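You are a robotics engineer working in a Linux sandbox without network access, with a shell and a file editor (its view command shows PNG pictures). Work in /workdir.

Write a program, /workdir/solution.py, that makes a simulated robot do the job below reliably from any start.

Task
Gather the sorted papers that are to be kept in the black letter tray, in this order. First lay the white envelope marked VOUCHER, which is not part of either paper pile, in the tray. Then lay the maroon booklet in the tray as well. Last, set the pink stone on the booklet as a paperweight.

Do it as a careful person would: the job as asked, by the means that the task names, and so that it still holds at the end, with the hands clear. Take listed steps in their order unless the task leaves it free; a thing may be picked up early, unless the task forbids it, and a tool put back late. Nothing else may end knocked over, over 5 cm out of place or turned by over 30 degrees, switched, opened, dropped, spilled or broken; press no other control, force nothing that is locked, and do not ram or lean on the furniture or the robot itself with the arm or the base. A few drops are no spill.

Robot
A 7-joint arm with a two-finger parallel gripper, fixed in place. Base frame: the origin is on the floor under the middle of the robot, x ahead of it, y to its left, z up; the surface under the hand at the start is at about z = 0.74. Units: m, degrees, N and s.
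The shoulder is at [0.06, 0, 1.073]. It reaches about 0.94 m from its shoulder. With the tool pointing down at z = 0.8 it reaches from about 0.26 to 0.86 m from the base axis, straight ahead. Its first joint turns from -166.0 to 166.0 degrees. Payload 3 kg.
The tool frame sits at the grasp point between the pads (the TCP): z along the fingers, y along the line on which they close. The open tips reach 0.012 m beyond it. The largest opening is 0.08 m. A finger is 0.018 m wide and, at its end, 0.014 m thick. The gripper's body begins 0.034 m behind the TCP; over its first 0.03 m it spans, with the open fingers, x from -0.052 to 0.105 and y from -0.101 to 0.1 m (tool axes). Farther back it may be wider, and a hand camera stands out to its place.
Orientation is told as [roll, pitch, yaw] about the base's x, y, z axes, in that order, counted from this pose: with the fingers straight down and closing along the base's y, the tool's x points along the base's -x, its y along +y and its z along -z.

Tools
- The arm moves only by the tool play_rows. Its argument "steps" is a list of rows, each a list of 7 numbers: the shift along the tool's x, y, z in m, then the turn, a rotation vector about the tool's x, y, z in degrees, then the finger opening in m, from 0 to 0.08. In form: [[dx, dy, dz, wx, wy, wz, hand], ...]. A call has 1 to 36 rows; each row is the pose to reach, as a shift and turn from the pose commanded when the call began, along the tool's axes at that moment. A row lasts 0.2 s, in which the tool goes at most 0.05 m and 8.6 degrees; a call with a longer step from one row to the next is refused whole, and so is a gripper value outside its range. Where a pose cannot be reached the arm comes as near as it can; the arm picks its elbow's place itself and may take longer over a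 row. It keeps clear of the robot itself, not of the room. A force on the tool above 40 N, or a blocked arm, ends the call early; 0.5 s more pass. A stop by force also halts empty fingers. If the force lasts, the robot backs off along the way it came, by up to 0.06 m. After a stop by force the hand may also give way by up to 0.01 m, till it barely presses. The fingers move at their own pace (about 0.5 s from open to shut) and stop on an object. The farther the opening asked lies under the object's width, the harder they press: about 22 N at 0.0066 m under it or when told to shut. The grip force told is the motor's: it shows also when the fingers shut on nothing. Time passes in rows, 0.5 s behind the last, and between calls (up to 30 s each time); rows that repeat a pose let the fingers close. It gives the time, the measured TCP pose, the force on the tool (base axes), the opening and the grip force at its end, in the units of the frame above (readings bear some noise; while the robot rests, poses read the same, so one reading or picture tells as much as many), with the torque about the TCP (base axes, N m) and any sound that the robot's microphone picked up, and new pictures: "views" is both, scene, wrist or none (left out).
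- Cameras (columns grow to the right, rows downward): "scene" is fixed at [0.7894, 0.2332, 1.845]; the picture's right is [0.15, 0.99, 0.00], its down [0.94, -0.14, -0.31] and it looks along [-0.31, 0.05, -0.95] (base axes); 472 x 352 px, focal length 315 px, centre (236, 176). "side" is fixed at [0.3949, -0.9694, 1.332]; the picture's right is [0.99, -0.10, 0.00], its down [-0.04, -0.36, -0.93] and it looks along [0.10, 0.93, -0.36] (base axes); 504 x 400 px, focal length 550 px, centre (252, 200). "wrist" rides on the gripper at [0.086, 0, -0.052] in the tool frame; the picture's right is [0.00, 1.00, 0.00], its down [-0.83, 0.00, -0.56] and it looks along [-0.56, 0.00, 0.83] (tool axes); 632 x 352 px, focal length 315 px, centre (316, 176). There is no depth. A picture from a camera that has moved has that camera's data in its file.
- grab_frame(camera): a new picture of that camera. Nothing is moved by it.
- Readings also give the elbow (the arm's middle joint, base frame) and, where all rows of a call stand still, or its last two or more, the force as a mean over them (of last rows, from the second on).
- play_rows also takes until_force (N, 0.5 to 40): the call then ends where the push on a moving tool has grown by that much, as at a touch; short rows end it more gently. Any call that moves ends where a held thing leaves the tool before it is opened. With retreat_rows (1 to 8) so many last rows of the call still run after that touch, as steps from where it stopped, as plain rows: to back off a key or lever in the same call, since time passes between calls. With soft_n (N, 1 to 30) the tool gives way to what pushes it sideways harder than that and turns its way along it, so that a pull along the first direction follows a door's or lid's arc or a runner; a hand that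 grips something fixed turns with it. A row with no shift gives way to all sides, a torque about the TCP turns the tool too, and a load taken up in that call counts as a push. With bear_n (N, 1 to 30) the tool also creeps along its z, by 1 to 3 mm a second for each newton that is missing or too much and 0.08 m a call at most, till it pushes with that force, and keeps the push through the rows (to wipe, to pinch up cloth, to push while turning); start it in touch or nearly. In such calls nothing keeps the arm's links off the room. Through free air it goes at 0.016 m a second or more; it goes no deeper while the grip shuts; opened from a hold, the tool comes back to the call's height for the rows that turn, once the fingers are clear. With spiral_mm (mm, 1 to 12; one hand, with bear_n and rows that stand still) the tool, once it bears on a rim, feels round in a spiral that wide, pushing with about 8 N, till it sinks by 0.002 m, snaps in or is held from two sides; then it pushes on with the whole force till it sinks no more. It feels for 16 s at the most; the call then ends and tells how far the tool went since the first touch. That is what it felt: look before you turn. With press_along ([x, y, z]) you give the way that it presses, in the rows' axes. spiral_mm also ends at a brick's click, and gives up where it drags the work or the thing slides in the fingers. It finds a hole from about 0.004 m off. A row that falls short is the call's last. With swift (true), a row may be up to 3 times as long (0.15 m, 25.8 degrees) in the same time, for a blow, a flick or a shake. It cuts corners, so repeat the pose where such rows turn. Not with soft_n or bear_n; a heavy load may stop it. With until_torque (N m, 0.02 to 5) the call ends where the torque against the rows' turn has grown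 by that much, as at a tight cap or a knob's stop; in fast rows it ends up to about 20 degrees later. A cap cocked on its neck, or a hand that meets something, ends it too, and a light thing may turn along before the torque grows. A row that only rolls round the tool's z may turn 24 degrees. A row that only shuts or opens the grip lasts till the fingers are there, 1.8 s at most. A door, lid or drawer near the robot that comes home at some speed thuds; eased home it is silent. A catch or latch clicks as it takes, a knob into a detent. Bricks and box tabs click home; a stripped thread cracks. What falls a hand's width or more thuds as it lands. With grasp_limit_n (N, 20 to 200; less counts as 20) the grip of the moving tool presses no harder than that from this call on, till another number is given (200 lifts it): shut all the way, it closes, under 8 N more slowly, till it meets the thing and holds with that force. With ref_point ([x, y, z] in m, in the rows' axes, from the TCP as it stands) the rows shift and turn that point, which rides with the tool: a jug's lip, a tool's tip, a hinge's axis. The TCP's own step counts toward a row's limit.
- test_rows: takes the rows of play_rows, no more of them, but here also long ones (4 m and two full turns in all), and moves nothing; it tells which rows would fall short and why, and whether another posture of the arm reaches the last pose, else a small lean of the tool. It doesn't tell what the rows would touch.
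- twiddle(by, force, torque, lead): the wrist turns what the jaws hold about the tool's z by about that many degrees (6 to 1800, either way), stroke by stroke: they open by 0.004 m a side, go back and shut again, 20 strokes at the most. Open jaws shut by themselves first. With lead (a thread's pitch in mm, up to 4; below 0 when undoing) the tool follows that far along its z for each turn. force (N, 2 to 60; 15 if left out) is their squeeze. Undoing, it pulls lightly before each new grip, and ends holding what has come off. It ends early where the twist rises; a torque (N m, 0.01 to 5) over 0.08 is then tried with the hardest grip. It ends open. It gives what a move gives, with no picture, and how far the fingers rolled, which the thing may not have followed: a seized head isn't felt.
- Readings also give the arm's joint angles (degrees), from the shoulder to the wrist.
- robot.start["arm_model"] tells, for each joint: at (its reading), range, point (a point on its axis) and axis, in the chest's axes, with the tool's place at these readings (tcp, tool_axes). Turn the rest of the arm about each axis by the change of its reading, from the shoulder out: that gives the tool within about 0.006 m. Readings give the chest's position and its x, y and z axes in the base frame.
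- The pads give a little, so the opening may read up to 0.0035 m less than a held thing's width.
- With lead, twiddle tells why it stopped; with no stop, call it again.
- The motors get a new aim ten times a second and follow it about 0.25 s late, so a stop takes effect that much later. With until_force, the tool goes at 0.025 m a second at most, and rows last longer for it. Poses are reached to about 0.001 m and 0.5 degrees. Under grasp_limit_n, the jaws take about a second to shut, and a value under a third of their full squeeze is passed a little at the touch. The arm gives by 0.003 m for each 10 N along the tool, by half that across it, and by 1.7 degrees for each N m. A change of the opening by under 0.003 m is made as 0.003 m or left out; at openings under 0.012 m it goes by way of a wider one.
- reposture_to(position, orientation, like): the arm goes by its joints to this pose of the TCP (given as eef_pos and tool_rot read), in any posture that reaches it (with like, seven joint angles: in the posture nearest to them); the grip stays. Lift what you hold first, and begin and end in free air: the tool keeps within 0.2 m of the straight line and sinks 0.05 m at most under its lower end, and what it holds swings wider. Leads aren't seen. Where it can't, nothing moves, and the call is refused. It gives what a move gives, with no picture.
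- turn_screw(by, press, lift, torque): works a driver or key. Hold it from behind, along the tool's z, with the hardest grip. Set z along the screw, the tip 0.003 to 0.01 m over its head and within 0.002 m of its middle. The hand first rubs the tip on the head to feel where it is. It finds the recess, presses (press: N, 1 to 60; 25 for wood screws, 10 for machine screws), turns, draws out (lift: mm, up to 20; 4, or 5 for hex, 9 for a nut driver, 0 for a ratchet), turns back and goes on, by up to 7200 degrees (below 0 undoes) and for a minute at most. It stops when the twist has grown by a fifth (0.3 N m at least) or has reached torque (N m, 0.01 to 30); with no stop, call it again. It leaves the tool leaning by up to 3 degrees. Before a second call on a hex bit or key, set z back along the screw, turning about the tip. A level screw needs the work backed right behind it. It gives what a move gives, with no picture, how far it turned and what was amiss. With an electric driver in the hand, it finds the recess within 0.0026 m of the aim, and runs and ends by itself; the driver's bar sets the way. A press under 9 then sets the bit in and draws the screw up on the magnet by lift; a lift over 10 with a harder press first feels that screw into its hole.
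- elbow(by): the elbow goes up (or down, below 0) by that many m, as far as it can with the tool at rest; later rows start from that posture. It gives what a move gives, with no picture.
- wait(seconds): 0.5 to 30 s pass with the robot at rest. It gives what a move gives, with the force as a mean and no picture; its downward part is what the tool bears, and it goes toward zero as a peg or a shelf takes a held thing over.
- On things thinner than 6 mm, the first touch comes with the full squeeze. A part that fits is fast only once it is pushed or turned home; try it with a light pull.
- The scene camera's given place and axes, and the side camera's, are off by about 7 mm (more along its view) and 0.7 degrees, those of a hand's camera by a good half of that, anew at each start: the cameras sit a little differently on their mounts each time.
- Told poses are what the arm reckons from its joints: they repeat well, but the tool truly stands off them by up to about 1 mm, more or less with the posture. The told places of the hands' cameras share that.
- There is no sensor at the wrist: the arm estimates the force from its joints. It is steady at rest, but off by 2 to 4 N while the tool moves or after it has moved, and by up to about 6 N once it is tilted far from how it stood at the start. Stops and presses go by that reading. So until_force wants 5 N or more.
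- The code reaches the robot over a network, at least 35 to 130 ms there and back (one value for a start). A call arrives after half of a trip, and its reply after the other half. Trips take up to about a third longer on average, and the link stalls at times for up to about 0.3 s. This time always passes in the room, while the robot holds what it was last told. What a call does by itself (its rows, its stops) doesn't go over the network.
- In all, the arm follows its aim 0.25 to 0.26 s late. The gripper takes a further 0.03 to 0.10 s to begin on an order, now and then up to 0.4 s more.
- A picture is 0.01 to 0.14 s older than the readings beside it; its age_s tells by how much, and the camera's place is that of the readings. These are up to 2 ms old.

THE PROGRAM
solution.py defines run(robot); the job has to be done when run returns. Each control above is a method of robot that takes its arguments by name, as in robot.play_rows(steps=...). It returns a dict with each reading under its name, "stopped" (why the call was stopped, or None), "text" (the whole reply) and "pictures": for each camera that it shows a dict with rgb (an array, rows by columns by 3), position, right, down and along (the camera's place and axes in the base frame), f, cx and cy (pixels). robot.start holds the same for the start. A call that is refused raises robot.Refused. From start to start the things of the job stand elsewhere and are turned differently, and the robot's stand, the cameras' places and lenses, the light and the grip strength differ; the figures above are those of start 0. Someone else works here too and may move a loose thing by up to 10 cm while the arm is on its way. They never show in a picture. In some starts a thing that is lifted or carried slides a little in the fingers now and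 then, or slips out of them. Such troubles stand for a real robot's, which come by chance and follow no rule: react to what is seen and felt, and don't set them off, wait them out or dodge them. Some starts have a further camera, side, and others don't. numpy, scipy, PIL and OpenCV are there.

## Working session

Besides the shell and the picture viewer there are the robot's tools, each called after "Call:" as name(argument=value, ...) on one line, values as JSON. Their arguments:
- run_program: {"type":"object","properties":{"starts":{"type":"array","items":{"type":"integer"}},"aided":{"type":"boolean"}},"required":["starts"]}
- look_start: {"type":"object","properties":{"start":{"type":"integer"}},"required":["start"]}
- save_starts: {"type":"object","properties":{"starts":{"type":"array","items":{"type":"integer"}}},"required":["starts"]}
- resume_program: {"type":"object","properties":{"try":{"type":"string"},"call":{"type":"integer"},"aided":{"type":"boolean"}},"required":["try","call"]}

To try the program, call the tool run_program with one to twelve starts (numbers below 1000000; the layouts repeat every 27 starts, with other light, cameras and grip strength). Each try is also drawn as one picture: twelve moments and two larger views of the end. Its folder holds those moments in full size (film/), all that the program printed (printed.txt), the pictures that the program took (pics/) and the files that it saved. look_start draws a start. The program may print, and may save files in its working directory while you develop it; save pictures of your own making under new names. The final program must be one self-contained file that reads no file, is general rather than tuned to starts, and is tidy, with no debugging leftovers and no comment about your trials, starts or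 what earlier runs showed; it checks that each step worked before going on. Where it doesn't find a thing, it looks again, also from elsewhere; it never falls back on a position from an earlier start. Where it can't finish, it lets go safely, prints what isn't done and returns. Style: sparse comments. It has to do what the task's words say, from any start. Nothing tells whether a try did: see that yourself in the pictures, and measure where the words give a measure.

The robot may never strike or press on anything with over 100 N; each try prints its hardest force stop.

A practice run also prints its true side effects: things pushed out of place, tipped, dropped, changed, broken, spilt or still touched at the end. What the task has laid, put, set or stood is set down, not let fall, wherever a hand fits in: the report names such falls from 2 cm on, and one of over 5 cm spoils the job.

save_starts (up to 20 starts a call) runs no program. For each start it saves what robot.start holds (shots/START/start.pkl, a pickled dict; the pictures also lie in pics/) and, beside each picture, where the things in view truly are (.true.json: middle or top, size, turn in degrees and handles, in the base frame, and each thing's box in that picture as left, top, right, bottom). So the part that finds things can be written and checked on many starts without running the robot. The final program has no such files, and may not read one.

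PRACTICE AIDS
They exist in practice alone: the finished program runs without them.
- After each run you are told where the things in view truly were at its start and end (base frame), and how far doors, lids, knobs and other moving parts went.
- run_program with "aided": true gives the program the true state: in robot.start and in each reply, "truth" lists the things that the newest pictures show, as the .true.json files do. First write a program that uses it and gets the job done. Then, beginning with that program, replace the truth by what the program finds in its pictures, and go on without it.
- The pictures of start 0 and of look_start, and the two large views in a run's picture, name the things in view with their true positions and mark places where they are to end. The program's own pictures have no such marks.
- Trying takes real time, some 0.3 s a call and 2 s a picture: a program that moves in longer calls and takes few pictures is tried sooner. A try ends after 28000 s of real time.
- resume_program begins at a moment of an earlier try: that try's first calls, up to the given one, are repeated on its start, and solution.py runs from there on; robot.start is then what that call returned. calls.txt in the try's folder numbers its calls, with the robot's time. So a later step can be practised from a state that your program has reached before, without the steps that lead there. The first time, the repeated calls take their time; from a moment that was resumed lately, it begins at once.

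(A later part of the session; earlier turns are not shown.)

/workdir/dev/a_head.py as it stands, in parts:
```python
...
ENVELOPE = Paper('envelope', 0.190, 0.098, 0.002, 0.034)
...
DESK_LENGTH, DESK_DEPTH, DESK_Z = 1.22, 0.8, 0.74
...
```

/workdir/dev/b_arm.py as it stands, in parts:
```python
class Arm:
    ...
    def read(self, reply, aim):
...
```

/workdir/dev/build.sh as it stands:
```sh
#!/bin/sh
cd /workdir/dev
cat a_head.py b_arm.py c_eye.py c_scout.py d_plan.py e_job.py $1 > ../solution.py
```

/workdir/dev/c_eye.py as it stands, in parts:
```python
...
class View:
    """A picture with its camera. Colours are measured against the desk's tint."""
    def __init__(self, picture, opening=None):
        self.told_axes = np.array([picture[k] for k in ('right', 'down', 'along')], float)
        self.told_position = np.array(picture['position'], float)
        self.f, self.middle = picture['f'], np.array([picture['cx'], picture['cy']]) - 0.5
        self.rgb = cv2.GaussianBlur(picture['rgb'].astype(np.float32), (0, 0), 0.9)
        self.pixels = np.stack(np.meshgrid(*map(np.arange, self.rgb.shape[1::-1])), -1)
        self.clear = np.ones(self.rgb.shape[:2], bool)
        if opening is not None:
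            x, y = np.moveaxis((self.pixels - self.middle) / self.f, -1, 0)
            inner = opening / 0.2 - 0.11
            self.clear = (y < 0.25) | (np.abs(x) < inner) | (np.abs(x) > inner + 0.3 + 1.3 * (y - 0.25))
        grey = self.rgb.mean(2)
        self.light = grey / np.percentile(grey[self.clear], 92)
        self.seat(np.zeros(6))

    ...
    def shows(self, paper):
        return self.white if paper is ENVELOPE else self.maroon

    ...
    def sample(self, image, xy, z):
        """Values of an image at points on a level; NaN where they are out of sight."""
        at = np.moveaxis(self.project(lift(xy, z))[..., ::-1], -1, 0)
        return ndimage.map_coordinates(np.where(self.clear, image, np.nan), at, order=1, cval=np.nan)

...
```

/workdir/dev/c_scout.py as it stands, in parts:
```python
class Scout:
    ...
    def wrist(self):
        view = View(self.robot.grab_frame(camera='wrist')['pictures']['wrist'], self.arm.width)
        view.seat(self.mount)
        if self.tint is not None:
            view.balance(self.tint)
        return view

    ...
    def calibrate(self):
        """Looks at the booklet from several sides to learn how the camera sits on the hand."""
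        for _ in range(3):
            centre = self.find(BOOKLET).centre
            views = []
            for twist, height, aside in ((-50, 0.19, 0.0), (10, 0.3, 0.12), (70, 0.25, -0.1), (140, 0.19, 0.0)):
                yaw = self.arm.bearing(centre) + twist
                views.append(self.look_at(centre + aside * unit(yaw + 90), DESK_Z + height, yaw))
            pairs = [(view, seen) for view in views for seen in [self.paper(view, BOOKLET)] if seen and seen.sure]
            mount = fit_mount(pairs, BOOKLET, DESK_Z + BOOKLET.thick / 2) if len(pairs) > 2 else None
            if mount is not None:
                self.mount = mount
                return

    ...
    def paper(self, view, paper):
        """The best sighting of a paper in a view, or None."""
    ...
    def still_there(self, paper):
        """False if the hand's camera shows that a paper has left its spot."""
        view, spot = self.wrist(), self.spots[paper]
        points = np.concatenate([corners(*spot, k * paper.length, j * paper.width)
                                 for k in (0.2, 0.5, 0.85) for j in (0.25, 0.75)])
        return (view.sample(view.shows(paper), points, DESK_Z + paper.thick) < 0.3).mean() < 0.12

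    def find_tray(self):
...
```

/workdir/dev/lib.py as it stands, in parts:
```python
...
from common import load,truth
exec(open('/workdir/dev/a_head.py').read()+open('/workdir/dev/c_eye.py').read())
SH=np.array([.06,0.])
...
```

```bash
cd /workdir; cat > dev/jumps.py <<'E'
import sys,glob,re,numpy as np
for d in sorted(glob.glob(sys.argv[1]),key=lambda d:(d.split('_')[0],int(d.split('start')[-1]))):
    try: L=open(d+'/log.txt').read().split('\n')
    except: continue
    for i,l in enumerate(L):
        t=l.strip()
        if not t.startswith('~'): continue
        nxt=next((x.strip() for x in L[i+1:] if x.strip() and not x.strip().startswith(('~','STOP','SOUND'))),'')
        prv=next((x for x in L[i-1::-1] if x.strip() and not x.strip().startswith(('~','STOP','SOUND'))),'').strip()
        name=t.split()[1]
        if prv.startswith('stroke') and name in prv and 'find' in nxt and name in nxt: 
            continue
        if nxt.startswith(('take','lay')) and name in nxt: continue
        if nxt.startswith(('set_stone','pick_stone')) and name=='stone': continue
        print(d.split('/')[-1], t, '| prev', prv[:40], '| next', nxt[:50])
E
python3 dev/jumps.py 'runs/01[012]_*'; python3 dev/jumps.py 'runs/00*' | head -30
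```

```text
011_start8 ~~ black pen [ 0.014 -0.003 -0.003] | prev find booklet -> [-0.109  0.114] 3 err [- | next find booklet -> [0.266 0.179] 34 err [-3.  -3.1] 0
011_start8 ~~ black pen [-0.014  0.003  0.003] | prev  | next find booklet -> [0.266 0.179] 34 err [-3.  -3.1] 0
011_start8 ~~ black pen [ 0.014 -0.003 -0.003] | prev  | next find booklet -> [0.266 0.179] 34 err [-3.  -3.1] 0
011_start8 ~~ black pen [-0.014  0.003  0.003] | prev  | next find booklet -> [0.266 0.179] 34 err [-3.  -3.1] 0
011_start8 ~~ black pen [ 0.014 -0.003 -0.003] | prev find booklet -> [0.266 0.179] 34 err [-3 | next calibrate -> None [ 2.594 -0.645  2.229] [ 0.574  
011_start8 ~~ black pen [0.012 0.016 0.   ] | prev find booklet -> [0.266 0.179] 34 err [-3 | next calibrate -> None [ 2.594 -0.645  2.229] [ 0.574  
011_start8 ~~ black pen [-0.026 -0.013  0.003] | prev find booklet -> [0.266 0.179] 34 err [-3 | next calibrate -> None [ 2.594 -0.645  2.229] [ 0.574  
011_start8 ~~ black pen [ 0.014 -0.003 -0.003] | prev find booklet -> [0.266 0.179] 34 err [-3 | next calibrate -> None [ 2.594 -0.645  2.229] [ 0.574  
011_start8 ~~ black pen [0.012 0.016 0.   ] | prev find booklet -> [0.266 0.179] 34 err [-3 | next calibrate -> None [ 2.594 -0.645  2.229] [ 0.574  
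011_start8 ~~ black pen [-0.026 -0.013  0.003] | prev find booklet -> [0.266 0.179] 34 err [-3 | next calibrate -> None [ 2.594 -0.645  2.229] [ 0.574  
011_start8 ~~ black pen [ 0.014 -0.003 -0.003] | prev find booklet -> [0.266 0.179] 34 err [-3 | next calibrate -> None [ 2.594 -0.645  2.229] [ 0.574  
011_start8 ~~ black pen [0.012 0.016 0.   ] | prev find booklet -> [0.266 0.179] 34 err [-3 | next calibrate -> None [ 2.594 -0.645  2.229] [ 0.574  
011_start8 ~~ black pen [-0.026 -0.013  0.003] | prev find booklet -> [0.266 0.179] 34 err [-3 | next calibrate -> None [ 2.594 -0.645  2.229] [ 0.574  
011_start8 ~~ black pen [ 0.014 -0.003 -0.003] | prev find booklet -> [0.266 0.179] 34 err [-3 | next calibrate -> None [ 2.594 -0.645  2.229] [ 0.574  
011_start8 ~~ black pen [0.012 0.016 0.   ] | prev find booklet -> [0.266 0.179] 34 err [-3 | next calibrate -> None [ 2.594 -0.645  2.229] [ 0.574  
011_start8 ~~ black pen [-0.026 -0.013  0.003] | prev calibrate -> None [ 2.594 -0.645  2.229] | next find_tray -> [-0.112  0.168] -87 err [0.8 4.2] 0.0
011_start8 ~~ black pen [ 0.014 -0.003 -0.003] | prev calibrate -> None [ 2.594 -0.645  2.229] | next find_tray -> [-0.112  0.168] -87 err [0.8 4.2] 0.0
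011_start8 ~~ black pen [0.012 0.016 0.   ] | prev calibrate -> None [ 2.594 -0.645  2.229] | next find_tray -> [-0.112  0.168] -87 err [0.8 4.2] 0.0
011_start8 ~~ black pen [-0.026 -0.013  0.003] | prev survey -> None desk yaw -45.28 stone uv  | next find envelope -> [0.483 0.17 ] -50 err [-0.7 -0.4]
011_start8 ~~ black pen [ 0.014 -0.003 -0.003] | prev survey -> None desk yaw -45.28 stone uv  | next find envelope -> [0.483 0.17 ] -50 err [-0.7 -0.4]
011_start8 ~~ black pen [0.012 0.016 0.   ] | prev survey -> None desk yaw -45.28 stone uv  | next find envelope -> [0.483 0.17 ] -50 err [-0.7 -0.4]
011_start8 ~~ black pen [-0.026 -0.013  0.003] | prev survey -> None desk yaw -45.28 stone uv  | next find envelope -> [0.483 0.17 ] -50 err [-0.7 -0.4]
011_start8 ~~ black pen [ 0.014 -0.003 -0.003] | prev survey -> None desk yaw -45.28 stone uv  | next find envelope -> [0.483 0.17 ] -50 err [-0.7 -0.4]
011_start8 ~~ black pen [0.012 0.016 0.   ] | prev survey -> None desk yaw -45.28 stone uv  | next find envelope -> [0.483 0.17 ] -50 err [-0.7 -0.4]
011_start8 ~~ black pen [-0.026 -0.013  0.003] | prev stroke  envelope [0.514 0.125] | next find envelope -> [0.506 0.141] -50 err [-0.5 -0.4]
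011_start8 ~~ black pen [ 0.014 -0.003 -0.003] | prev stroke  envelope [0.514 0.125] | next find envelope -> [0.506 0.141] -50 err [-0.5 -0.4]
011_start8 ~~ black pen [0.012 0.016 0.   ] | prev stroke  envelope [0.514 0.125] | next find envelope -> [0.506 0.141] -50 err [-0.5 -0.4]
011_start8 ~~ black pen [-0.026 -0.013  0.003] | prev stroke  envelope [0.514 0.125] | next find envelope -> [0.506 0.141] -50 err [-0.5 -0.4]
011_start8 ~~ black pen [ 0.014 -0.003 -0.003] | prev stroke  envelope [0.514 0.125] | next find envelope -> [0.506 0.141] -50 err [-0.5 -0.4]
011_start8 ~~ black pen [0.012 0.016 0.   ] | prev stroke  envelope [0.514 0.125] | next find envelope -> [0.506 0.141] -50 err [-0.5 -0.4]
011_start8 ~~ black pen [-0.026 -0.013  0.003] | prev stroke  envelope [0.514 0.125] | next find envelope -> [0.506 0.141] -50 err [-0.5 -0.4]
011_start8 ~~ black pen [ 0.014 -0.003 -0.003] | prev stroke  envelope [0.514 0.125] | next find envelope -> [0.506 0.141] -50 err [-0.5 -0.4]
011_start8 ~~ black pen [0.012 0.016 0.   ] | prev stroke  envelope [0.514 0.125] | next find envelope -> [0.506 0.141] -50 err [-0.5 -0.4]
011_start8 ~~ black pen [-0.026 -0.013  0.003] | prev stroke  envelope [0.514 0.125] | next find envelope -> [0.506 0.141] -50 err [-0.5 -0.4]
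011_start8 ~~ black pen [ 0.014 -0.003 -0.003] | prev stroke  envelope [0.514 0.125] | next find envelope -> [0.506 0.141] -50 err [-0.5 -0.4]
011_start8 ~~ black pen [0.012 0.016 0.   ] | prev stroke  envelope [0.514 0.125] | next find envelope -> [0.506 0.141] -50 err [-0.5 -0.4]
011_start8 ~~ black pen [-0.026 -0.013  0.003] | prev stroke  envelope [0.514 0.125] | next find envelope -> [0.506 0.141] -50 err [-0.5 -0.4]
011_start8 ~~ black pen [ 0.014 -0.003 -0.003] | prev stroke  envelope [0.514 0.125] | next find envelope -> [0.506 0.141] -50 err [-0.5 -0.4]
011_start8 ~~ black pen [0.012 0.016 0.   ] | prev stroke  envelope [0.514 0.125] | next find envelope -> [0.506 0.141] -50 err [-0.5 -0.4]
011_start8 ~~ black pen [-0.026 -0.013  0.003] | prev stroke  envelope [0.514 0.125] | next find envelope -> [0.506 0.141] -50 err [-0.5 -0.4]
011_start8 ~~ black pen [ 0.014 -0.003 -0.003] | prev stroke  envelope [0.514 0.125] | next find envelope -> [0.506 0.141] -50 err [-0.5 -0.4]
011_start8 ~~ black pen [0.012 0.016 0.   ] | prev stroke  envelope [0.514 0.125] | next find envelope -> [0.506 0.141] -50 err [-0.5 -0.4]
011_start8 ~~ black pen [-0.026 -0.013  0.003] | prev stroke  envelope [0.514 0.125] | next find envelope -> [0.506 0.141] -50 err [-0.5 -0.4]
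011_start8 ~~ black pen [ 0.014 -0.003 -0.003] | prev stroke  envelope [0.514 0.125] | next find envelope -> [0.506 0.141] -50 err [-0.5 -0.4]
011_start8 ~~ black pen [0.012 0.016 0.   ] | prev stroke  envelope [0.514 0.125] | next find envelope -> [0.506 0.141] -50 err [-0.5 -0.4]
011_start8 ~~ black pen [-0.026 -0.013  0.003] | prev stroke  envelope [0.514 0.125] | next find envelope -> [0.506 0.141] -50 err [-0.5 -0.4]
011_start8 ~~ black pen [ 0.014 -0.003 -0.003] | prev stroke  envelope [0.514 0.125] | next find envelope -> [0.506 0.141] -50 err [-0.5 -0.4]
011_start8 ~~ black pen [0.012 0.016 0.   ] | prev stroke  envelope [0.514 0.125] | next find envelope -> [0.506 0.141] -50 err [-0.5 -0.4]
011_start8 ~~ black pen [-0.026 -0.013  0.003] | prev stroke  envelope [0.514 0.125] | next find envelope -> [0.506 0.141] -50 err [-0.5 -0.4]
011_start8 ~~ black pen [ 0.014 -0.003 -0.003] | prev stroke  envelope [0.514 0.125] | next find envelope -> [0.506 0.141] -50 err [-0.5 -0.4]
011_start8 ~~ black pen [0.012 0.016 0.   ] | prev stroke  envelope [0.514 0.125] | next find envelope -> [0.506 0.141] -50 err [-0.5 -0.4]
011_start8 ~~ black pen [-0.026 -0.013  0.003] | prev stroke  envelope [0.514 0.125] | next find envelope -> [0.506 0.141] -50 err [-0.5 -0.4]
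011_start8 ~~ black pen [ 0.014 -0.003 -0.003] | prev stroke  envelope [0.514 0.125] | next find envelope -> [0.506 0.141] -50 err [-0.5 -0.4]
011_start8 ~~ black pen [0.012 0.016 0.   ] | prev stroke  envelope [0.514 0.125] | next find envelope -> [0.506 0.141] -50 err [-0.5 -0.4]
011_start8 ~~ black pen [-0.026 -0.013  0.003] | prev stroke  envelope [0.506 0.141] 49.856 | next find envelope -> [0.51  0.149] -15 err [-0.7 -1.1]
011_start8 ~~ black pen [ 0.014 -0.003 -0.003] | prev stroke  envelope [0.506 0.141] 49.856 | next find envelope -> [0.51  0.149] -15 err [-0.7 -1.1]
011_start8 ~~ black pen [0.012 0.016 0.   ] | prev stroke  envelope [0.506 0.141] 49.856 | next find envelope -> [0.51  0.149] -15 err [-0.7 -1.1]
011_start8 ~~ black pen [-0.026 -0.013  0.003] | prev stroke  envelope [0.506 0.141] 49.856 | next find envelope -> [0.51  0.149] -15 err [-0.7 -1.1]
011_start8 ~~ black pen [ 0.014 -0.003 -0.003] | prev stroke  envelope [0.506 0.141] 49.856 | next find envelope -> [0.51  0.149] -15 err [-0.7 -1.1]
011_start8 ~~ black pen [0.012 0.016 0.   ] | prev stroke  envelope [0.506 0.141] 49.856 | next find envelope -> [0.51  0.149] -15 err [-0.7 -1.1]
011_start8 ~~ black pen [-0.026 -0.013  0.003] | prev stroke  envelope [0.506 0.141] 49.856 | next find envelope -> [0.51  0.149] -15 err [-0.7 -1.1]
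011_start8 ~~ black pen [ 0.014 -0.003 -0.003] | prev stroke  envelope [0.506 0.141] 49.856 | next find envelope -> [0.51  0.149] -15 err [-0.7 -1.1]
011_start8 ~~ black pen [0.012 0.016 0.   ] | prev stroke  envelope [0.506 0.141] 49.856 | next find envelope -> [0.51  0.149] -15 err [-0.7 -1.1]
011_start8 ~~ black pen [-0.026 -0.013  0.003] | prev stroke  envelope [0.506 0.141] 49.856 | next find envelope -> [0.51  0.149] -15 err [-0.7 -1.1]
011_start8 ~~ black pen [ 0.014 -0.003 -0.003] | prev stroke  envelope [0.506 0.141] 49.856 | next find envelope -> [0.51  0.149] -15 err [-0.7 -1.1]
011_start8 ~~ black pen [0.012 0.016 0.   ] | prev stroke  envelope [0.506 0.141] 49.856 | next find envelope -> [0.51  0.149] -15 err [-0.7 -1.1]
011_start8 ~~ black pen [-0.026 -0.013  0.003] | prev stroke  envelope [0.506 0.141] 49.856 | next find envelope -> [0.51  0.149] -15 err [-0.7 -1.1]
011_start8 ~~ black pen [ 0.014 -0.003 -0.003] | prev stroke  envelope [0.506 0.141] 49.856 | next find envelope -> [0.51  0.149] -15 err [-0.7 -1.1]
011_start8 ~~ black pen [0.012 0.016 0.   ] | prev stroke  envelope [0.506 0.141] 49.856 | next find envelope -> [0.51  0.149] -15 err [-0.7 -1.1]
011_start8 ~~ black pen [-0.026 -0.013  0.003] | prev stroke  envelope [0.506 0.141] 49.856 | next find envelope -> [0.51  0.149] -15 err [-0.7 -1.1]
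011_start8 ~~ black pen [ 0.014 -0.003 -0.003] | prev stroke  envelope [0.506 0.141] 49.856 | next find envelope -> [0.51  0.149] -15 err [-0.7 -1.1]
011_start8 ~~ black pen [0.012 0.016 0.   ] | prev stroke  envelope [0.506 0.141] 49.856 | next find envelope -> [0.51  0.149] -15 err [-0.7 -1.1]
011_start8 ~~ black pen [-0.026 -0.013  0.003] | prev stroke  envelope [0.506 0.141] 49.856 | next find envelope -> [0.51  0.149] -15 err [-0.7 -1.1]
011_start8 ~~ black pen [ 0.014 -0.003 -0.003] | prev stroke  envelope [0.506 0.141] 49.856 | next find envelope -> [0.51  0.149] -15 err [-0.7 -1.1]
011_start8 ~~ black pen [0.012 0.016 0.   ] | prev stroke  envelope [0.506 0.141] 49.856 | next find envelope -> [0.51  0.149] -15 err [-0.7 -1.1]
011_start8 ~~ black pen [-0.026 -0.013  0.003] | prev stroke  envelope [0.506 0.141] 49.856 | next find envelope -> [0.51  0.149] -15 err [-0.7 -1.1]
011_start8 ~~ black pen [ 0.014 -0.003 -0.003] | prev stroke  envelope [0.506 0.141] 49.856 | next find envelope -> [0.51  0.149] -15 err [-0.7 -1.1]
011_start8 ~~ black pen [0.012 0.016 0.   ] | prev stroke  envelope [0.506 0.141] 49.856 | next find envelope -> [0.51  0.149] -15 err [-0.7 -1.1]
011_start8 ~~ black pen [-0.026 -0.013  0.003] | prev stroke  envelope [0.506 0.141] 49.856 | next find envelope -> [0.51  0.149] -15 err [-0.7 -1.1]
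011_start8 ~~ black pen [ 0.014 -0.003 -0.003] | prev stroke  envelope [0.506 0.141] 49.856 | next find envelope -> [0.51  0.149] -15 err [-0.7 -1.1]
011_start8 ~~ black pen [0.012 0.016 0.   ] | prev stroke  envelope [0.506 0.141] 49.856 | next find envelope -> [0.51  0.149] -15 err [-0.7 -1.1]
011_start8 ~~ black pen [-0.026 -0.013  0.003] | prev stroke  envelope [0.51  0.149] 14.737 | next find envelope -> [0.515 0.149] -2 err [ 0.1 -0.3] 
011_start8 ~~ black pen [ 0.014 -0.003 -0.003] | prev stroke  envelope [0.51  0.149] 14.737 | next find envelope -> [0.515 0.149] -2 err [ 0.1 -0.3] 
011_start8 ~~ black pen [0.012 0.016 0.   ] | prev stroke  envelope [0.51  0.149] 14.737 | next find envelope -> [0.515 0.149] -2 err [ 0.1 -0.3] 
011_start8 ~~ black pen [-0.026 -0.013  0.003] | prev stroke  envelope [0.51  0.149] 14.737 | next find envelope -> [0.515 0.149] -2 err [ 0.1 -0.3] 
011_start8 ~~ black pen [ 0.014 -0.003 -0.003] | prev stroke  envelope [0.51  0.149] 14.737 | next find envelope -> [0.515 0.149] -2 err [ 0.1 -0.3] 
011_start8 ~~ black pen [0.012 0.016 0.   ] | prev stroke  envelope [0.51  0.149] 14.737 | next find envelope -> [0.515 0.149] -2 err [ 0.1 -0.3] 
011_start8 ~~ black pen [-0.026 -0.013  0.003] | prev stroke  envelope [0.51  0.149] 14.737 | next find envelope -> [0.515 0.149] -2 err [ 0.1 -0.3] 
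011_start8 ~~ black pen [ 0.014 -0.003 -0.003] | prev stroke  envelope [0.51  0.149] 14.737 | next find envelope -> [0.515 0.149] -2 err [ 0.1 -0.3] 
011_start8 ~~ black pen [0.012 0.016 0.   ] | prev stroke  envelope [0.51  0.149] 14.737 | next find envelope -> [0.515 0.149] -2 err [ 0.1 -0.3] 
011_start8 ~~ black pen [-0.026 -0.013  0.003] | prev stroke  envelope [0.51  0.149] 14.737 | next find envelope -> [0.515 0.149] -2 err [ 0.1 -0.3] 
011_start8 ~~ black pen [ 0.014 -0.003 -0.003] | prev stroke  envelope [0.51  0.149] 14.737 | next find envelope -> [0.515 0.149] -2 err [ 0.1 -0.3] 
011_start8 ~~ black pen [0.012 0.016 0.   ] | prev stroke  envelope [0.51  0.149] 14.737 | next find envelope -> [0.515 0.149] -2 err [ 0.1 -0.3] 
011_start8 ~~ black pen [-0.026 -0.013  0.003] | prev stroke  envelope [0.51  0.149] 14.737 | next find envelope -> [0.515 0.149] -2 err [ 0.1 -0.3] 
011_start8 ~~ black pen [ 0.014 -0.003 -0.003] | prev stroke  envelope [0.51  0.149] 14.737 | next find envelope -> [0.515 0.149] -2 err [ 0.1 -0.3] 
011_start8 ~~ black pen [0.012 0.016 0.   ] | prev stroke  envelope [0.51  0.149] 14.737 | next find envelope -> [0.515 0.149] -2 err [ 0.1 -0.3] 
011_start8 ~~ black pen [-0.026 -0.013  0.003] | prev stroke  envelope [0.51  0.149] 14.737 | next find envelope -> [0.515 0.149] -2 err [ 0.1 -0.3] 
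011_start8 ~~ black pen [ 0.014 -0.003 -0.003] | prev stroke  envelope [0.51  0.149] 14.737 | next find envelope -> [0.515 0.149] -2 err [ 0.1 -0.3] 
011_start8 ~~ black pen [0.012 0.016 0.   ] | prev stroke  envelope [0.51  0.149] 14.737 | next find envelope -> [0.515 0.149] -2 err [ 0.1 -0.3] 
011_start8 ~~ black pen [-0.026 -0.013  0.003] | prev stroke  envelope [0.51  0.149] 14.737 | next find envelope -> [0.515 0.149] -2 err [ 0.1 -0.3] 
011_start8 ~~ black pen [ 0.014 -0.003 -0.003] | prev stroke  envelope [0.51  0.149] 14.737 | next find envelope -> [0.515 0.149] -2 err [ 0.1 -0.3] 
011_start8 ~~ black pen [0.012 0.016 0.   ] | prev stroke  envelope [0.51  0.149] 14.737 | next find envelope -> [0.515 0.149] -2 err [ 0.1 -0.3] 
011_start8 ~~ black pen [-0.026 -0.013  0.003] | prev stroke  envelope [0.51  0.149] 14.737 | next find envelope -> [0.515 0.149] -2 err [ 0.1 -0.3] 
< truncated lines 104-447 >
...11_start26 ~~ black pen [ 0.014 -0.004 -0.003] | prev stroke  envelope [0.499 0.015] | next find envelope -> [0.507 0.023] -2 err [-0.2  0.6] 
011_start26 ~~ black pen [-0.014  0.004  0.003] | prev stroke  envelope [0.499 0.015] | next find envelope -> [0.507 0.023] -2 err [-0.2  0.6] 
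011_start26 ~~ black pen [ 0.014 -0.004 -0.003] | prev stroke  envelope [0.499 0.015] | next find envelope -> [0.507 0.023] -2 err [-0.2  0.6] 
011_start26 ~~ black pen [-0.014  0.004  0.003] | prev stroke  envelope [0.499 0.015] | next find envelope -> [0.507 0.023] -2 err [-0.2  0.6] 
011_start26 ~~ black pen [ 0.014 -0.004 -0.003] | prev stroke  envelope [0.499 0.015] | next find envelope -> [0.507 0.023] -2 err [-0.2  0.6] 
011_start26 ~~ black pen [-0.014  0.004  0.003] | prev stroke  envelope [0.499 0.015] | next find envelope -> [0.507 0.023] -2 err [-0.2  0.6] 
011_start26 ~~ black pen [ 0.014 -0.004 -0.003] | prev stroke  envelope [0.499 0.015] | next find envelope -> [0.507 0.023] -2 err [-0.2  0.6] 
011_start26 ~~ black pen [-0.014  0.004  0.003] | prev stroke  envelope [0.499 0.015] | next find envelope -> [0.507 0.023] -2 err [-0.2  0.6] 
011_start26 ~~ black pen [ 0.014 -0.004 -0.003] | prev find envelope -> [0.504 0.018] -2 err [1 | next take envelope -> 0.012 w 0.0011 q [-12.  33.   2. 
011_start26 ~~ black pen [0.013 0.016 0.   ] | prev find envelope -> [0.504 0.018] -2 err [1 | next take envelope -> 0.012 w 0.0011 q [-12.  33.   2. 
011_start26 ~~ black pen [-0.027 -0.012  0.003] | prev find envelope -> [0.022 0.139] 76 err [  | next find booklet -> [0.376 0.234] 71 err [-0.7 -0.3] 0
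011_start26 ~~ black pen [ 0.014 -0.004 -0.003] | prev find envelope -> [0.022 0.139] 76 err [  | next find booklet -> [0.376 0.234] 71 err [-0.7 -0.3] 0
011_start26 ~~ black pen [0.013 0.016 0.   ] | prev find envelope -> [0.022 0.139] 76 err [  | next find booklet -> [0.376 0.234] 71 err [-0.7 -0.3] 0
011_start26 ~~ black pen [-0.027 -0.012  0.003] | prev find envelope -> [0.022 0.139] 76 err [  | next find booklet -> [0.376 0.234] 71 err [-0.7 -0.3] 0
011_start26 ~~ black pen [ 0.014 -0.004 -0.003] | prev find envelope -> [0.022 0.139] 76 err [  | next find booklet -> [0.376 0.234] 71 err [-0.7 -0.3] 0
011_start26 ~~ black pen [0.013 0.016 0.   ] | prev find envelope -> [0.022 0.139] 76 err [  | next find booklet -> [0.376 0.234] 71 err [-0.7 -0.3] 0
011_start26 ~~ black pen [-0.027 -0.012  0.003] | prev stroke  booklet [0.424 0.145] | next find booklet -> [0.424 0.147] 71 err [-0.6 -0.4] 0
011_start26 ~~ black pen [ 0.014 -0.004 -0.003] | prev stroke  booklet [0.424 0.145] | next find booklet -> [0.424 0.147] 71 err [-0.6 -0.4] 0
011_start26 ~~ black pen [0.013 0.016 0.   ] | prev stroke  booklet [0.424 0.145] | next find booklet -> [0.424 0.147] 71 err [-0.6 -0.4] 0
011_start26 ~~ black pen [-0.027 -0.012  0.003] | prev stroke  booklet [0.424 0.145] | next find booklet -> [0.424 0.147] 71 err [-0.6 -0.4] 0
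011_start26 ~~ black pen [ 0.014 -0.004 -0.003] | prev stroke  booklet [0.424 0.145] | next find booklet -> [0.424 0.147] 71 err [-0.6 -0.4] 0
011_start26 ~~ black pen [0.013 0.016 0.   ] | prev stroke  booklet [0.424 0.145] | next find booklet -> [0.424 0.147] 71 err [-0.6 -0.4] 0
011_start26 ~~ black pen [-0.027 -0.012  0.003] | prev stroke  booklet [0.424 0.145] | next find booklet -> [0.424 0.147] 71 err [-0.6 -0.4] 0
011_start26 ~~ black pen [ 0.014 -0.004 -0.003] | prev stroke  booklet [0.424 0.145] | next find booklet -> [0.424 0.147] 71 err [-0.6 -0.4] 0
011_start26 ~~ black pen [0.013 0.016 0.   ] | prev stroke  booklet [0.424 0.145] | next find booklet -> [0.424 0.147] 71 err [-0.6 -0.4] 0
011_start26 ~~ black pen [-0.027 -0.012  0.003] | prev stroke  booklet [0.424 0.145] | next find booklet -> [0.424 0.147] 71 err [-0.6 -0.4] 0
011_start26 ~~ black pen [ 0.014 -0.004 -0.003] | prev stroke  booklet [0.424 0.145] | next find booklet -> [0.424 0.147] 71 err [-0.6 -0.4] 0
011_start26 ~~ black pen [0.013 0.016 0.   ] | prev stroke  booklet [0.424 0.145] | next find booklet -> [0.424 0.147] 71 err [-0.6 -0.4] 0
011_start26 ~~ black pen [-0.027 -0.012  0.003] | prev stroke  booklet [0.424 0.145] | next find booklet -> [0.424 0.147] 71 err [-0.6 -0.4] 0
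011_start26 ~~ black pen [ 0.014 -0.004 -0.003] | prev stroke  booklet [0.424 0.145] | next find booklet -> [0.424 0.147] 71 err [-0.6 -0.4] 0
011_start26 ~~ black pen [0.013 0.016 0.   ] | prev stroke  booklet [0.424 0.145] | next find booklet -> [0.424 0.147] 71 err [-0.6 -0.4] 0
011_start26 ~~ black pen [-0.027 -0.012  0.003] | prev stroke  booklet [0.424 0.145] | next find booklet -> [0.424 0.147] 71 err [-0.6 -0.4] 0
011_start26 ~~ black pen [ 0.014 -0.004 -0.003] | prev stroke  booklet [0.424 0.145] | next find booklet -> [0.424 0.147] 71 err [-0.6 -0.4] 0
011_start26 ~~ black pen [0.013 0.016 0.   ] | prev stroke  booklet [0.424 0.145] | next find booklet -> [0.424 0.147] 71 err [-0.6 -0.4] 0
011_start26 ~~ black pen [-0.027 -0.012  0.003] | prev stroke  booklet [0.424 0.145] | next find booklet -> [0.424 0.147] 71 err [-0.6 -0.4] 0
011_start26 ~~ black pen [ 0.014 -0.004 -0.003] | prev stroke  booklet [0.424 0.145] | next find booklet -> [0.424 0.147] 71 err [-0.6 -0.4] 0
011_start26 ~~ black pen [0.013 0.016 0.   ] | prev stroke  booklet [0.424 0.145] | next find booklet -> [0.424 0.147] 71 err [-0.6 -0.4] 0
011_start26 ~~ black pen [-0.027 -0.012  0.003] | prev stroke  booklet [0.424 0.145] | next find booklet -> [0.424 0.147] 71 err [-0.6 -0.4] 0
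011_start26 ~~ black pen [ 0.014 -0.004 -0.003] | prev stroke  booklet [0.424 0.147] -71.218 | next find booklet -> [0.425 0.15 ] 17 err [-1.1 -0.6] -
011_start26 ~~ black pen [0.013 0.016 0.   ] | prev stroke  booklet [0.424 0.147] -71.218 | next find booklet -> [0.425 0.15 ] 17 err [-1.1 -0.6] -
011_start26 ~~ black pen [-0.027 -0.012  0.003] | prev stroke  booklet [0.424 0.147] -71.218 | next find booklet -> [0.425 0.15 ] 17 err [-1.1 -0.6] -
011_start26 ~~ black pen [ 0.014 -0.004 -0.003] | prev stroke  booklet [0.424 0.147] -71.218 | next find booklet -> [0.425 0.15 ] 17 err [-1.1 -0.6] -
011_start26 ~~ black pen [0.013 0.016 0.   ] | prev stroke  booklet [0.424 0.147] -71.218 | next find booklet -> [0.425 0.15 ] 17 err [-1.1 -0.6] -
011_start26 ~~ black pen [-0.027 -0.012  0.003] | prev stroke  booklet [0.424 0.147] -71.218 | next find booklet -> [0.425 0.15 ] 17 err [-1.1 -0.6] -
011_start26 ~~ black pen [ 0.014 -0.004 -0.003] | prev stroke  booklet [0.424 0.147] -71.218 | next find booklet -> [0.425 0.15 ] 17 err [-1.1 -0.6] -
011_start26 ~~ black pen [0.013 0.016 0.   ] | prev stroke  booklet [0.424 0.147] -71.218 | next find booklet -> [0.425 0.15 ] 17 err [-1.1 -0.6] -
011_start26 ~~ black pen [-0.027 -0.012  0.003] | prev stroke  booklet [0.424 0.147] -71.218 | next find booklet -> [0.425 0.15 ] 17 err [-1.1 -0.6] -
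011_start26 ~~ black pen [ 0.014 -0.004 -0.003] | prev stroke  booklet [0.424 0.147] -71.218 | next find booklet -> [0.425 0.15 ] 17 err [-1.1 -0.6] -
011_start26 ~~ black pen [0.013 0.016 0.   ] | prev stroke  booklet [0.424 0.147] -71.218 | next find booklet -> [0.425 0.15 ] 17 err [-1.1 -0.6] -
011_start26 ~~ black pen [-0.027 -0.012  0.003] | prev stroke  booklet [0.424 0.147] -71.218 | next find booklet -> [0.425 0.15 ] 17 err [-1.1 -0.6] -
011_start26 ~~ black pen [ 0.014 -0.004 -0.003] | prev stroke  booklet [0.424 0.147] -71.218 | next find booklet -> [0.425 0.15 ] 17 err [-1.1 -0.6] -
011_start26 ~~ black pen [0.013 0.016 0.   ] | prev stroke  booklet [0.424 0.147] -71.218 | next find booklet -> [0.425 0.15 ] 17 err [-1.1 -0.6] -
011_start26 ~~ black pen [-0.027 -0.012  0.003] | prev stroke  booklet [0.424 0.147] -71.218 | next find booklet -> [0.425 0.15 ] 17 err [-1.1 -0.6] -
011_start26 ~~ black pen [ 0.014 -0.004 -0.003] | prev stroke  booklet [0.424 0.147] -71.218 | next find booklet -> [0.425 0.15 ] 17 err [-1.1 -0.6] -
011_start26 ~~ black pen [0.013 0.016 0.   ] | prev stroke  booklet [0.424 0.147] -71.218 | next find booklet -> [0.425 0.15 ] 17 err [-1.1 -0.6] -
011_start26 ~~ black pen [-0.027 -0.012  0.003] | prev stroke  booklet [0.424 0.147] -71.218 | next find booklet -> [0.425 0.15 ] 17 err [-1.1 -0.6] -
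011_start26 ~~ black pen [ 0.014 -0.004 -0.003] | prev stroke  booklet [0.424 0.147] -71.218 | next find booklet -> [0.425 0.15 ] 17 err [-1.1 -0.6] -
011_start26 ~~ black pen [0.013 0.016 0.   ] | prev stroke  booklet [0.424 0.147] -71.218 | next find booklet -> [0.425 0.15 ] 17 err [-1.1 -0.6] -
011_start26 ~~ black pen [-0.027 -0.012  0.003] | prev stroke  booklet [0.424 0.147] -71.218 | next find booklet -> [0.425 0.15 ] 17 err [-1.1 -0.6] -
011_start26 ~~ black pen [ 0.014 -0.004 -0.003] | prev stroke  booklet [0.425 0.15 ] -16.718 | next find booklet -> [0.427 0.151] 1 err [-0.6 -0. ] -0
011_start26 ~~ black pen [0.013 0.016 0.   ] | prev stroke  booklet [0.425 0.15 ] -16.718 | next find booklet -> [0.427 0.151] 1 err [-0.6 -0. ] -0
011_start26 ~~ black pen [-0.027 -0.012  0.003] | prev stroke  booklet [0.425 0.15 ] -16.718 | next find booklet -> [0.427 0.151] 1 err [-0.6 -0. ] -0
011_start26 ~~ black pen [ 0.014 -0.004 -0.003] | prev stroke  booklet [0.425 0.15 ] -16.718 | next find booklet -> [0.427 0.151] 1 err [-0.6 -0. ] -0
011_start26 ~~ black pen [0.013 0.016 0.   ] | prev stroke  booklet [0.425 0.15 ] -16.718 | next find booklet -> [0.427 0.151] 1 err [-0.6 -0. ] -0
011_start26 ~~ black pen [-0.027 -0.012  0.003] | prev stroke  booklet [0.425 0.15 ] -16.718 | next find booklet -> [0.427 0.151] 1 err [-0.6 -0. ] -0
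011_start26 ~~ black pen [ 0.014 -0.004 -0.003] | prev stroke  booklet [0.425 0.15 ] -16.718 | next find booklet -> [0.427 0.151] 1 err [-0.6 -0. ] -0
011_start26 ~~ black pen [0.013 0.016 0.   ] | prev stroke  booklet [0.425 0.15 ] -16.718 | next find booklet -> [0.427 0.151] 1 err [-0.6 -0. ] -0
011_start26 ~~ black pen [-0.027 -0.012  0.003] | prev stroke  booklet [0.425 0.15 ] -16.718 | next find booklet -> [0.427 0.151] 1 err [-0.6 -0. ] -0
011_start26 ~~ black pen [ 0.014 -0.004 -0.003] | prev stroke  booklet [0.425 0.15 ] -16.718 | next find booklet -> [0.427 0.151] 1 err [-0.6 -0. ] -0
011_start26 ~~ black pen [0.013 0.016 0.   ] | prev stroke  booklet [0.425 0.15 ] -16.718 | next find booklet -> [0.427 0.151] 1 err [-0.6 -0. ] -0
011_start26 ~~ black pen [-0.027 -0.012  0.003] | prev stroke  booklet [0.425 0.15 ] -16.718 | next find booklet -> [0.427 0.151] 1 err [-0.6 -0. ] -0
011_start26 ~~ black pen [ 0.014 -0.004 -0.003] | prev stroke  booklet [0.425 0.15 ] -16.718 | next find booklet -> [0.427 0.151] 1 err [-0.6 -0. ] -0
011_start26 ~~ black pen [0.013 0.016 0.   ] | prev stroke  booklet [0.425 0.15 ] -16.718 | next find booklet -> [0.427 0.151] 1 err [-0.6 -0. ] -0
011_start26 ~~ black pen [-0.027 -0.012  0.003] | prev stroke  booklet [0.425 0.15 ] -16.718 | next find booklet -> [0.427 0.151] 1 err [-0.6 -0. ] -0
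011_start26 ~~ black pen [ 0.014 -0.004 -0.003] | prev stroke  booklet [0.425 0.15 ] -16.718 | next find booklet -> [0.427 0.151] 1 err [-0.6 -0. ] -0
011_start26 ~~ black pen [0.013 0.016 0.   ] | prev stroke  booklet [0.425 0.15 ] -16.718 | next find booklet -> [0.427 0.151] 1 err [-0.6 -0. ] -0
011_start26 ~~ black pen [-0.027 -0.012  0.003] | prev stroke  booklet [0.425 0.15 ] -16.718 | next find booklet -> [0.427 0.151] 1 err [-0.6 -0. ] -0
011_start26 ~~ black pen [ 0.014 -0.004 -0.003] | prev stroke  booklet [0.425 0.15 ] -16.718 | next find booklet -> [0.427 0.151] 1 err [-0.6 -0. ] -0
011_start26 ~~ black pen [0.013 0.016 0.   ] | prev stroke  booklet [0.425 0.15 ] -16.718 | next find booklet -> [0.427 0.151] 1 err [-0.6 -0. ] -0
011_start26 ~~ black pen [-0.027 -0.012  0.003] | prev stroke  booklet [0.425 0.15 ] -16.718 | next find booklet -> [0.427 0.151] 1 err [-0.6 -0. ] -0
011_start26 ~~ black pen [ 0.014 -0.004 -0.003] | prev stroke  booklet [0.499 0.025] | next find booklet -> [0.498 0.027] 1 err [0.4 0.2] -0.3
011_start26 ~~ black pen [0.013 0.016 0.   ] | prev stroke  booklet [0.499 0.025] | next find booklet -> [0.498 0.027] 1 err [0.4 0.2] -0.3
011_start26 ~~ black pen [-0.027 -0.012  0.003] | prev stroke  booklet [0.499 0.025] | next find booklet -> [0.498 0.027] 1 err [0.4 0.2] -0.3
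011_start26 ~~ black pen [ 0.014 -0.004 -0.003] | prev stroke  booklet [0.499 0.025] | next find booklet -> [0.498 0.027] 1 err [0.4 0.2] -0.3
011_start26 ~~ black pen [0.013 0.016 0.   ] | prev stroke  booklet [0.499 0.025] | next find booklet -> [0.498 0.027] 1 err [0.4 0.2] -0.3
011_start26 ~~ black pen [-0.027 -0.012  0.003] | prev stroke  booklet [0.499 0.025] | next find booklet -> [0.498 0.027] 1 err [0.4 0.2] -0.3
011_start26 ~~ black pen [ 0.014 -0.004 -0.003] | prev stroke  booklet [0.499 0.025] | next find booklet -> [0.498 0.027] 1 err [0.4 0.2] -0.3
011_start26 ~~ black pen [0.013 0.016 0.   ] | prev stroke  booklet [0.499 0.025] | next find booklet -> [0.498 0.027] 1 err [0.4 0.2] -0.3
011_start26 ~~ black pen [-0.027 -0.012  0.003] | prev stroke  booklet [0.499 0.025] | next find booklet -> [0.498 0.027] 1 err [0.4 0.2] -0.3
011_start26 ~~ black pen [ 0.014 -0.004 -0.003] | prev stroke  booklet [0.499 0.025] | next find booklet -> [0.498 0.027] 1 err [0.4 0.2] -0.3
011_start26 ~~ black pen [0.013 0.016 0.   ] | prev stroke  booklet [0.499 0.025] | next find booklet -> [0.498 0.027] 1 err [0.4 0.2] -0.3
011_start26 ~~ black pen [-0.027 -0.012  0.003] | prev stroke  booklet [0.499 0.025] | next find booklet -> [0.498 0.027] 1 err [0.4 0.2] -0.3
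011_start26 ~~ black pen [ 0.014 -0.004 -0.003] | prev stroke  booklet [0.499 0.025] | next find booklet -> [0.498 0.027] 1 err [0.4 0.2] -0.3
011_start26 ~~ black pen [0.013 0.016 0.   ] | prev stroke  booklet [0.499 0.025] | next find booklet -> [0.498 0.027] 1 err [0.4 0.2] -0.3
011_start26 ~~ black pen [-0.027 -0.012  0.003] | prev stroke  booklet [0.499 0.025] | next find booklet -> [0.498 0.027] 1 err [0.4 0.2] -0.3
011_start26 ~~ black pen [ 0.014 -0.004 -0.003] | prev find booklet -> [0.5   0.019] 1 err [0.3 | next take booklet -> 0.016 w 0.0035 q [-18.  33.   8. 1
011_start26 ~~ black pen [0.013 0.016 0.   ] | prev find booklet -> [0.5   0.019] 1 err [0.3 | next take booklet -> 0.016 w 0.0035 q [-18.  33.   8. 1
011_start26 ~~ black pen [-0.507  0.758 -0.031] | prev find booklet -> [0.015 0.141] 76 err [ 0 | next find_stone -> [-0.299  0.458] 90 err [ 1.2  1.1 -3
012_start48 ~ envelope [-0.008 -0.014  0.   ] -1 z 0.745 tilt 0 #170 | prev pick_stone [-0.301  0.457] -87 -> [  0.3 | next set_stone [-0.301  0.457] -87 -> False w 0.0 q [  
012_start48 ~ booklet [-0.007 -0.015  0.   ] -1 z 0.747 tilt 0 #170 | prev pick_stone [-0.301  0.457] -87 -> [  0.3 | next set_stone [-0.301  0.457] -87 -> False w 0.0 q [  
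012_start48 ~ stone [0.    0.003 0.   ] 3 z 0.772 tilt 128 #171 | prev set_stone [-0.301  0.457] -87 -> False w | next find booklet -> [0.079 0.094] -7 err [-0.8  1.9] -
```

```bash
cd /workdir; sed -i "s/if not t.startswith('~'): continue/if not t.startswith('~ '): continue/" dev/jumps.py
python3 - <<'E'
import re
p='dev/c_eye.py'; s=open(p).read()
s=s.replace("""        grey = self.rgb.mean(2)
""","""        self.blown = (self.rgb.min(2) > 244) & (self.rgb.max(2) > 252)
        grey = self.rgb.mean(2)
""")
open(p,'w').write(s)
p='dev/c_scout.py'; s=open(p).read()
s=s.replace("""        view = View(self.robot.grab_frame(camera='wrist')['pictures']['wrist'], self.arm.width)
        view.seat""","""        views = []
        while len(views) < 4 and not (views and views[-1].blown.mean() < 0.03):
            views.append(View(self.robot.grab_frame(camera='wrist')['pictures']['wrist'], self.arm.width))
        view = min(views, key=lambda view: view.blown.mean())
        view.seat""")
s=s.replace("""        return (view.sample(view.shows(paper), points, DESK_Z + paper.thick) < 0.3).mean() < 0.12
""","""        likeness = np.maximum(view.shows(paper), view.blown & (paper is ENVELOPE))
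        return (view.sample(likeness, points, DESK_Z + paper.thick) < 0.3).mean() < 0.12
""")
open(p,'w').write(s)
E
dev/build.sh f_trace.py; python3 dev/jumps.py 'runs/01[012]_*' | head
```

```text
012_start48 ~ envelope [-0.008 -0.014  0.   ] -1 z 0.745 tilt 0 #170 | prev pick_stone [-0.301  0.457] -87 -> [  0.3 | next set_stone [-0.301  0.457] -87 -> False w 0.0 q [  
012_start48 ~ booklet [-0.007 -0.015  0.   ] -1 z 0.747 tilt 0 #170 | prev pick_stone [-0.301  0.457] -87 -> [  0.3 | next set_stone [-0.301  0.457] -87 -> False w 0.0 q [  
012_start48 ~ stone [0.    0.003 0.   ] 3 z 0.772 tilt 128 #171 | prev set_stone [-0.301  0.457] -87 -> False w | next find booklet -> [0.079 0.094] -7 err [-0.8  1.9] -
```

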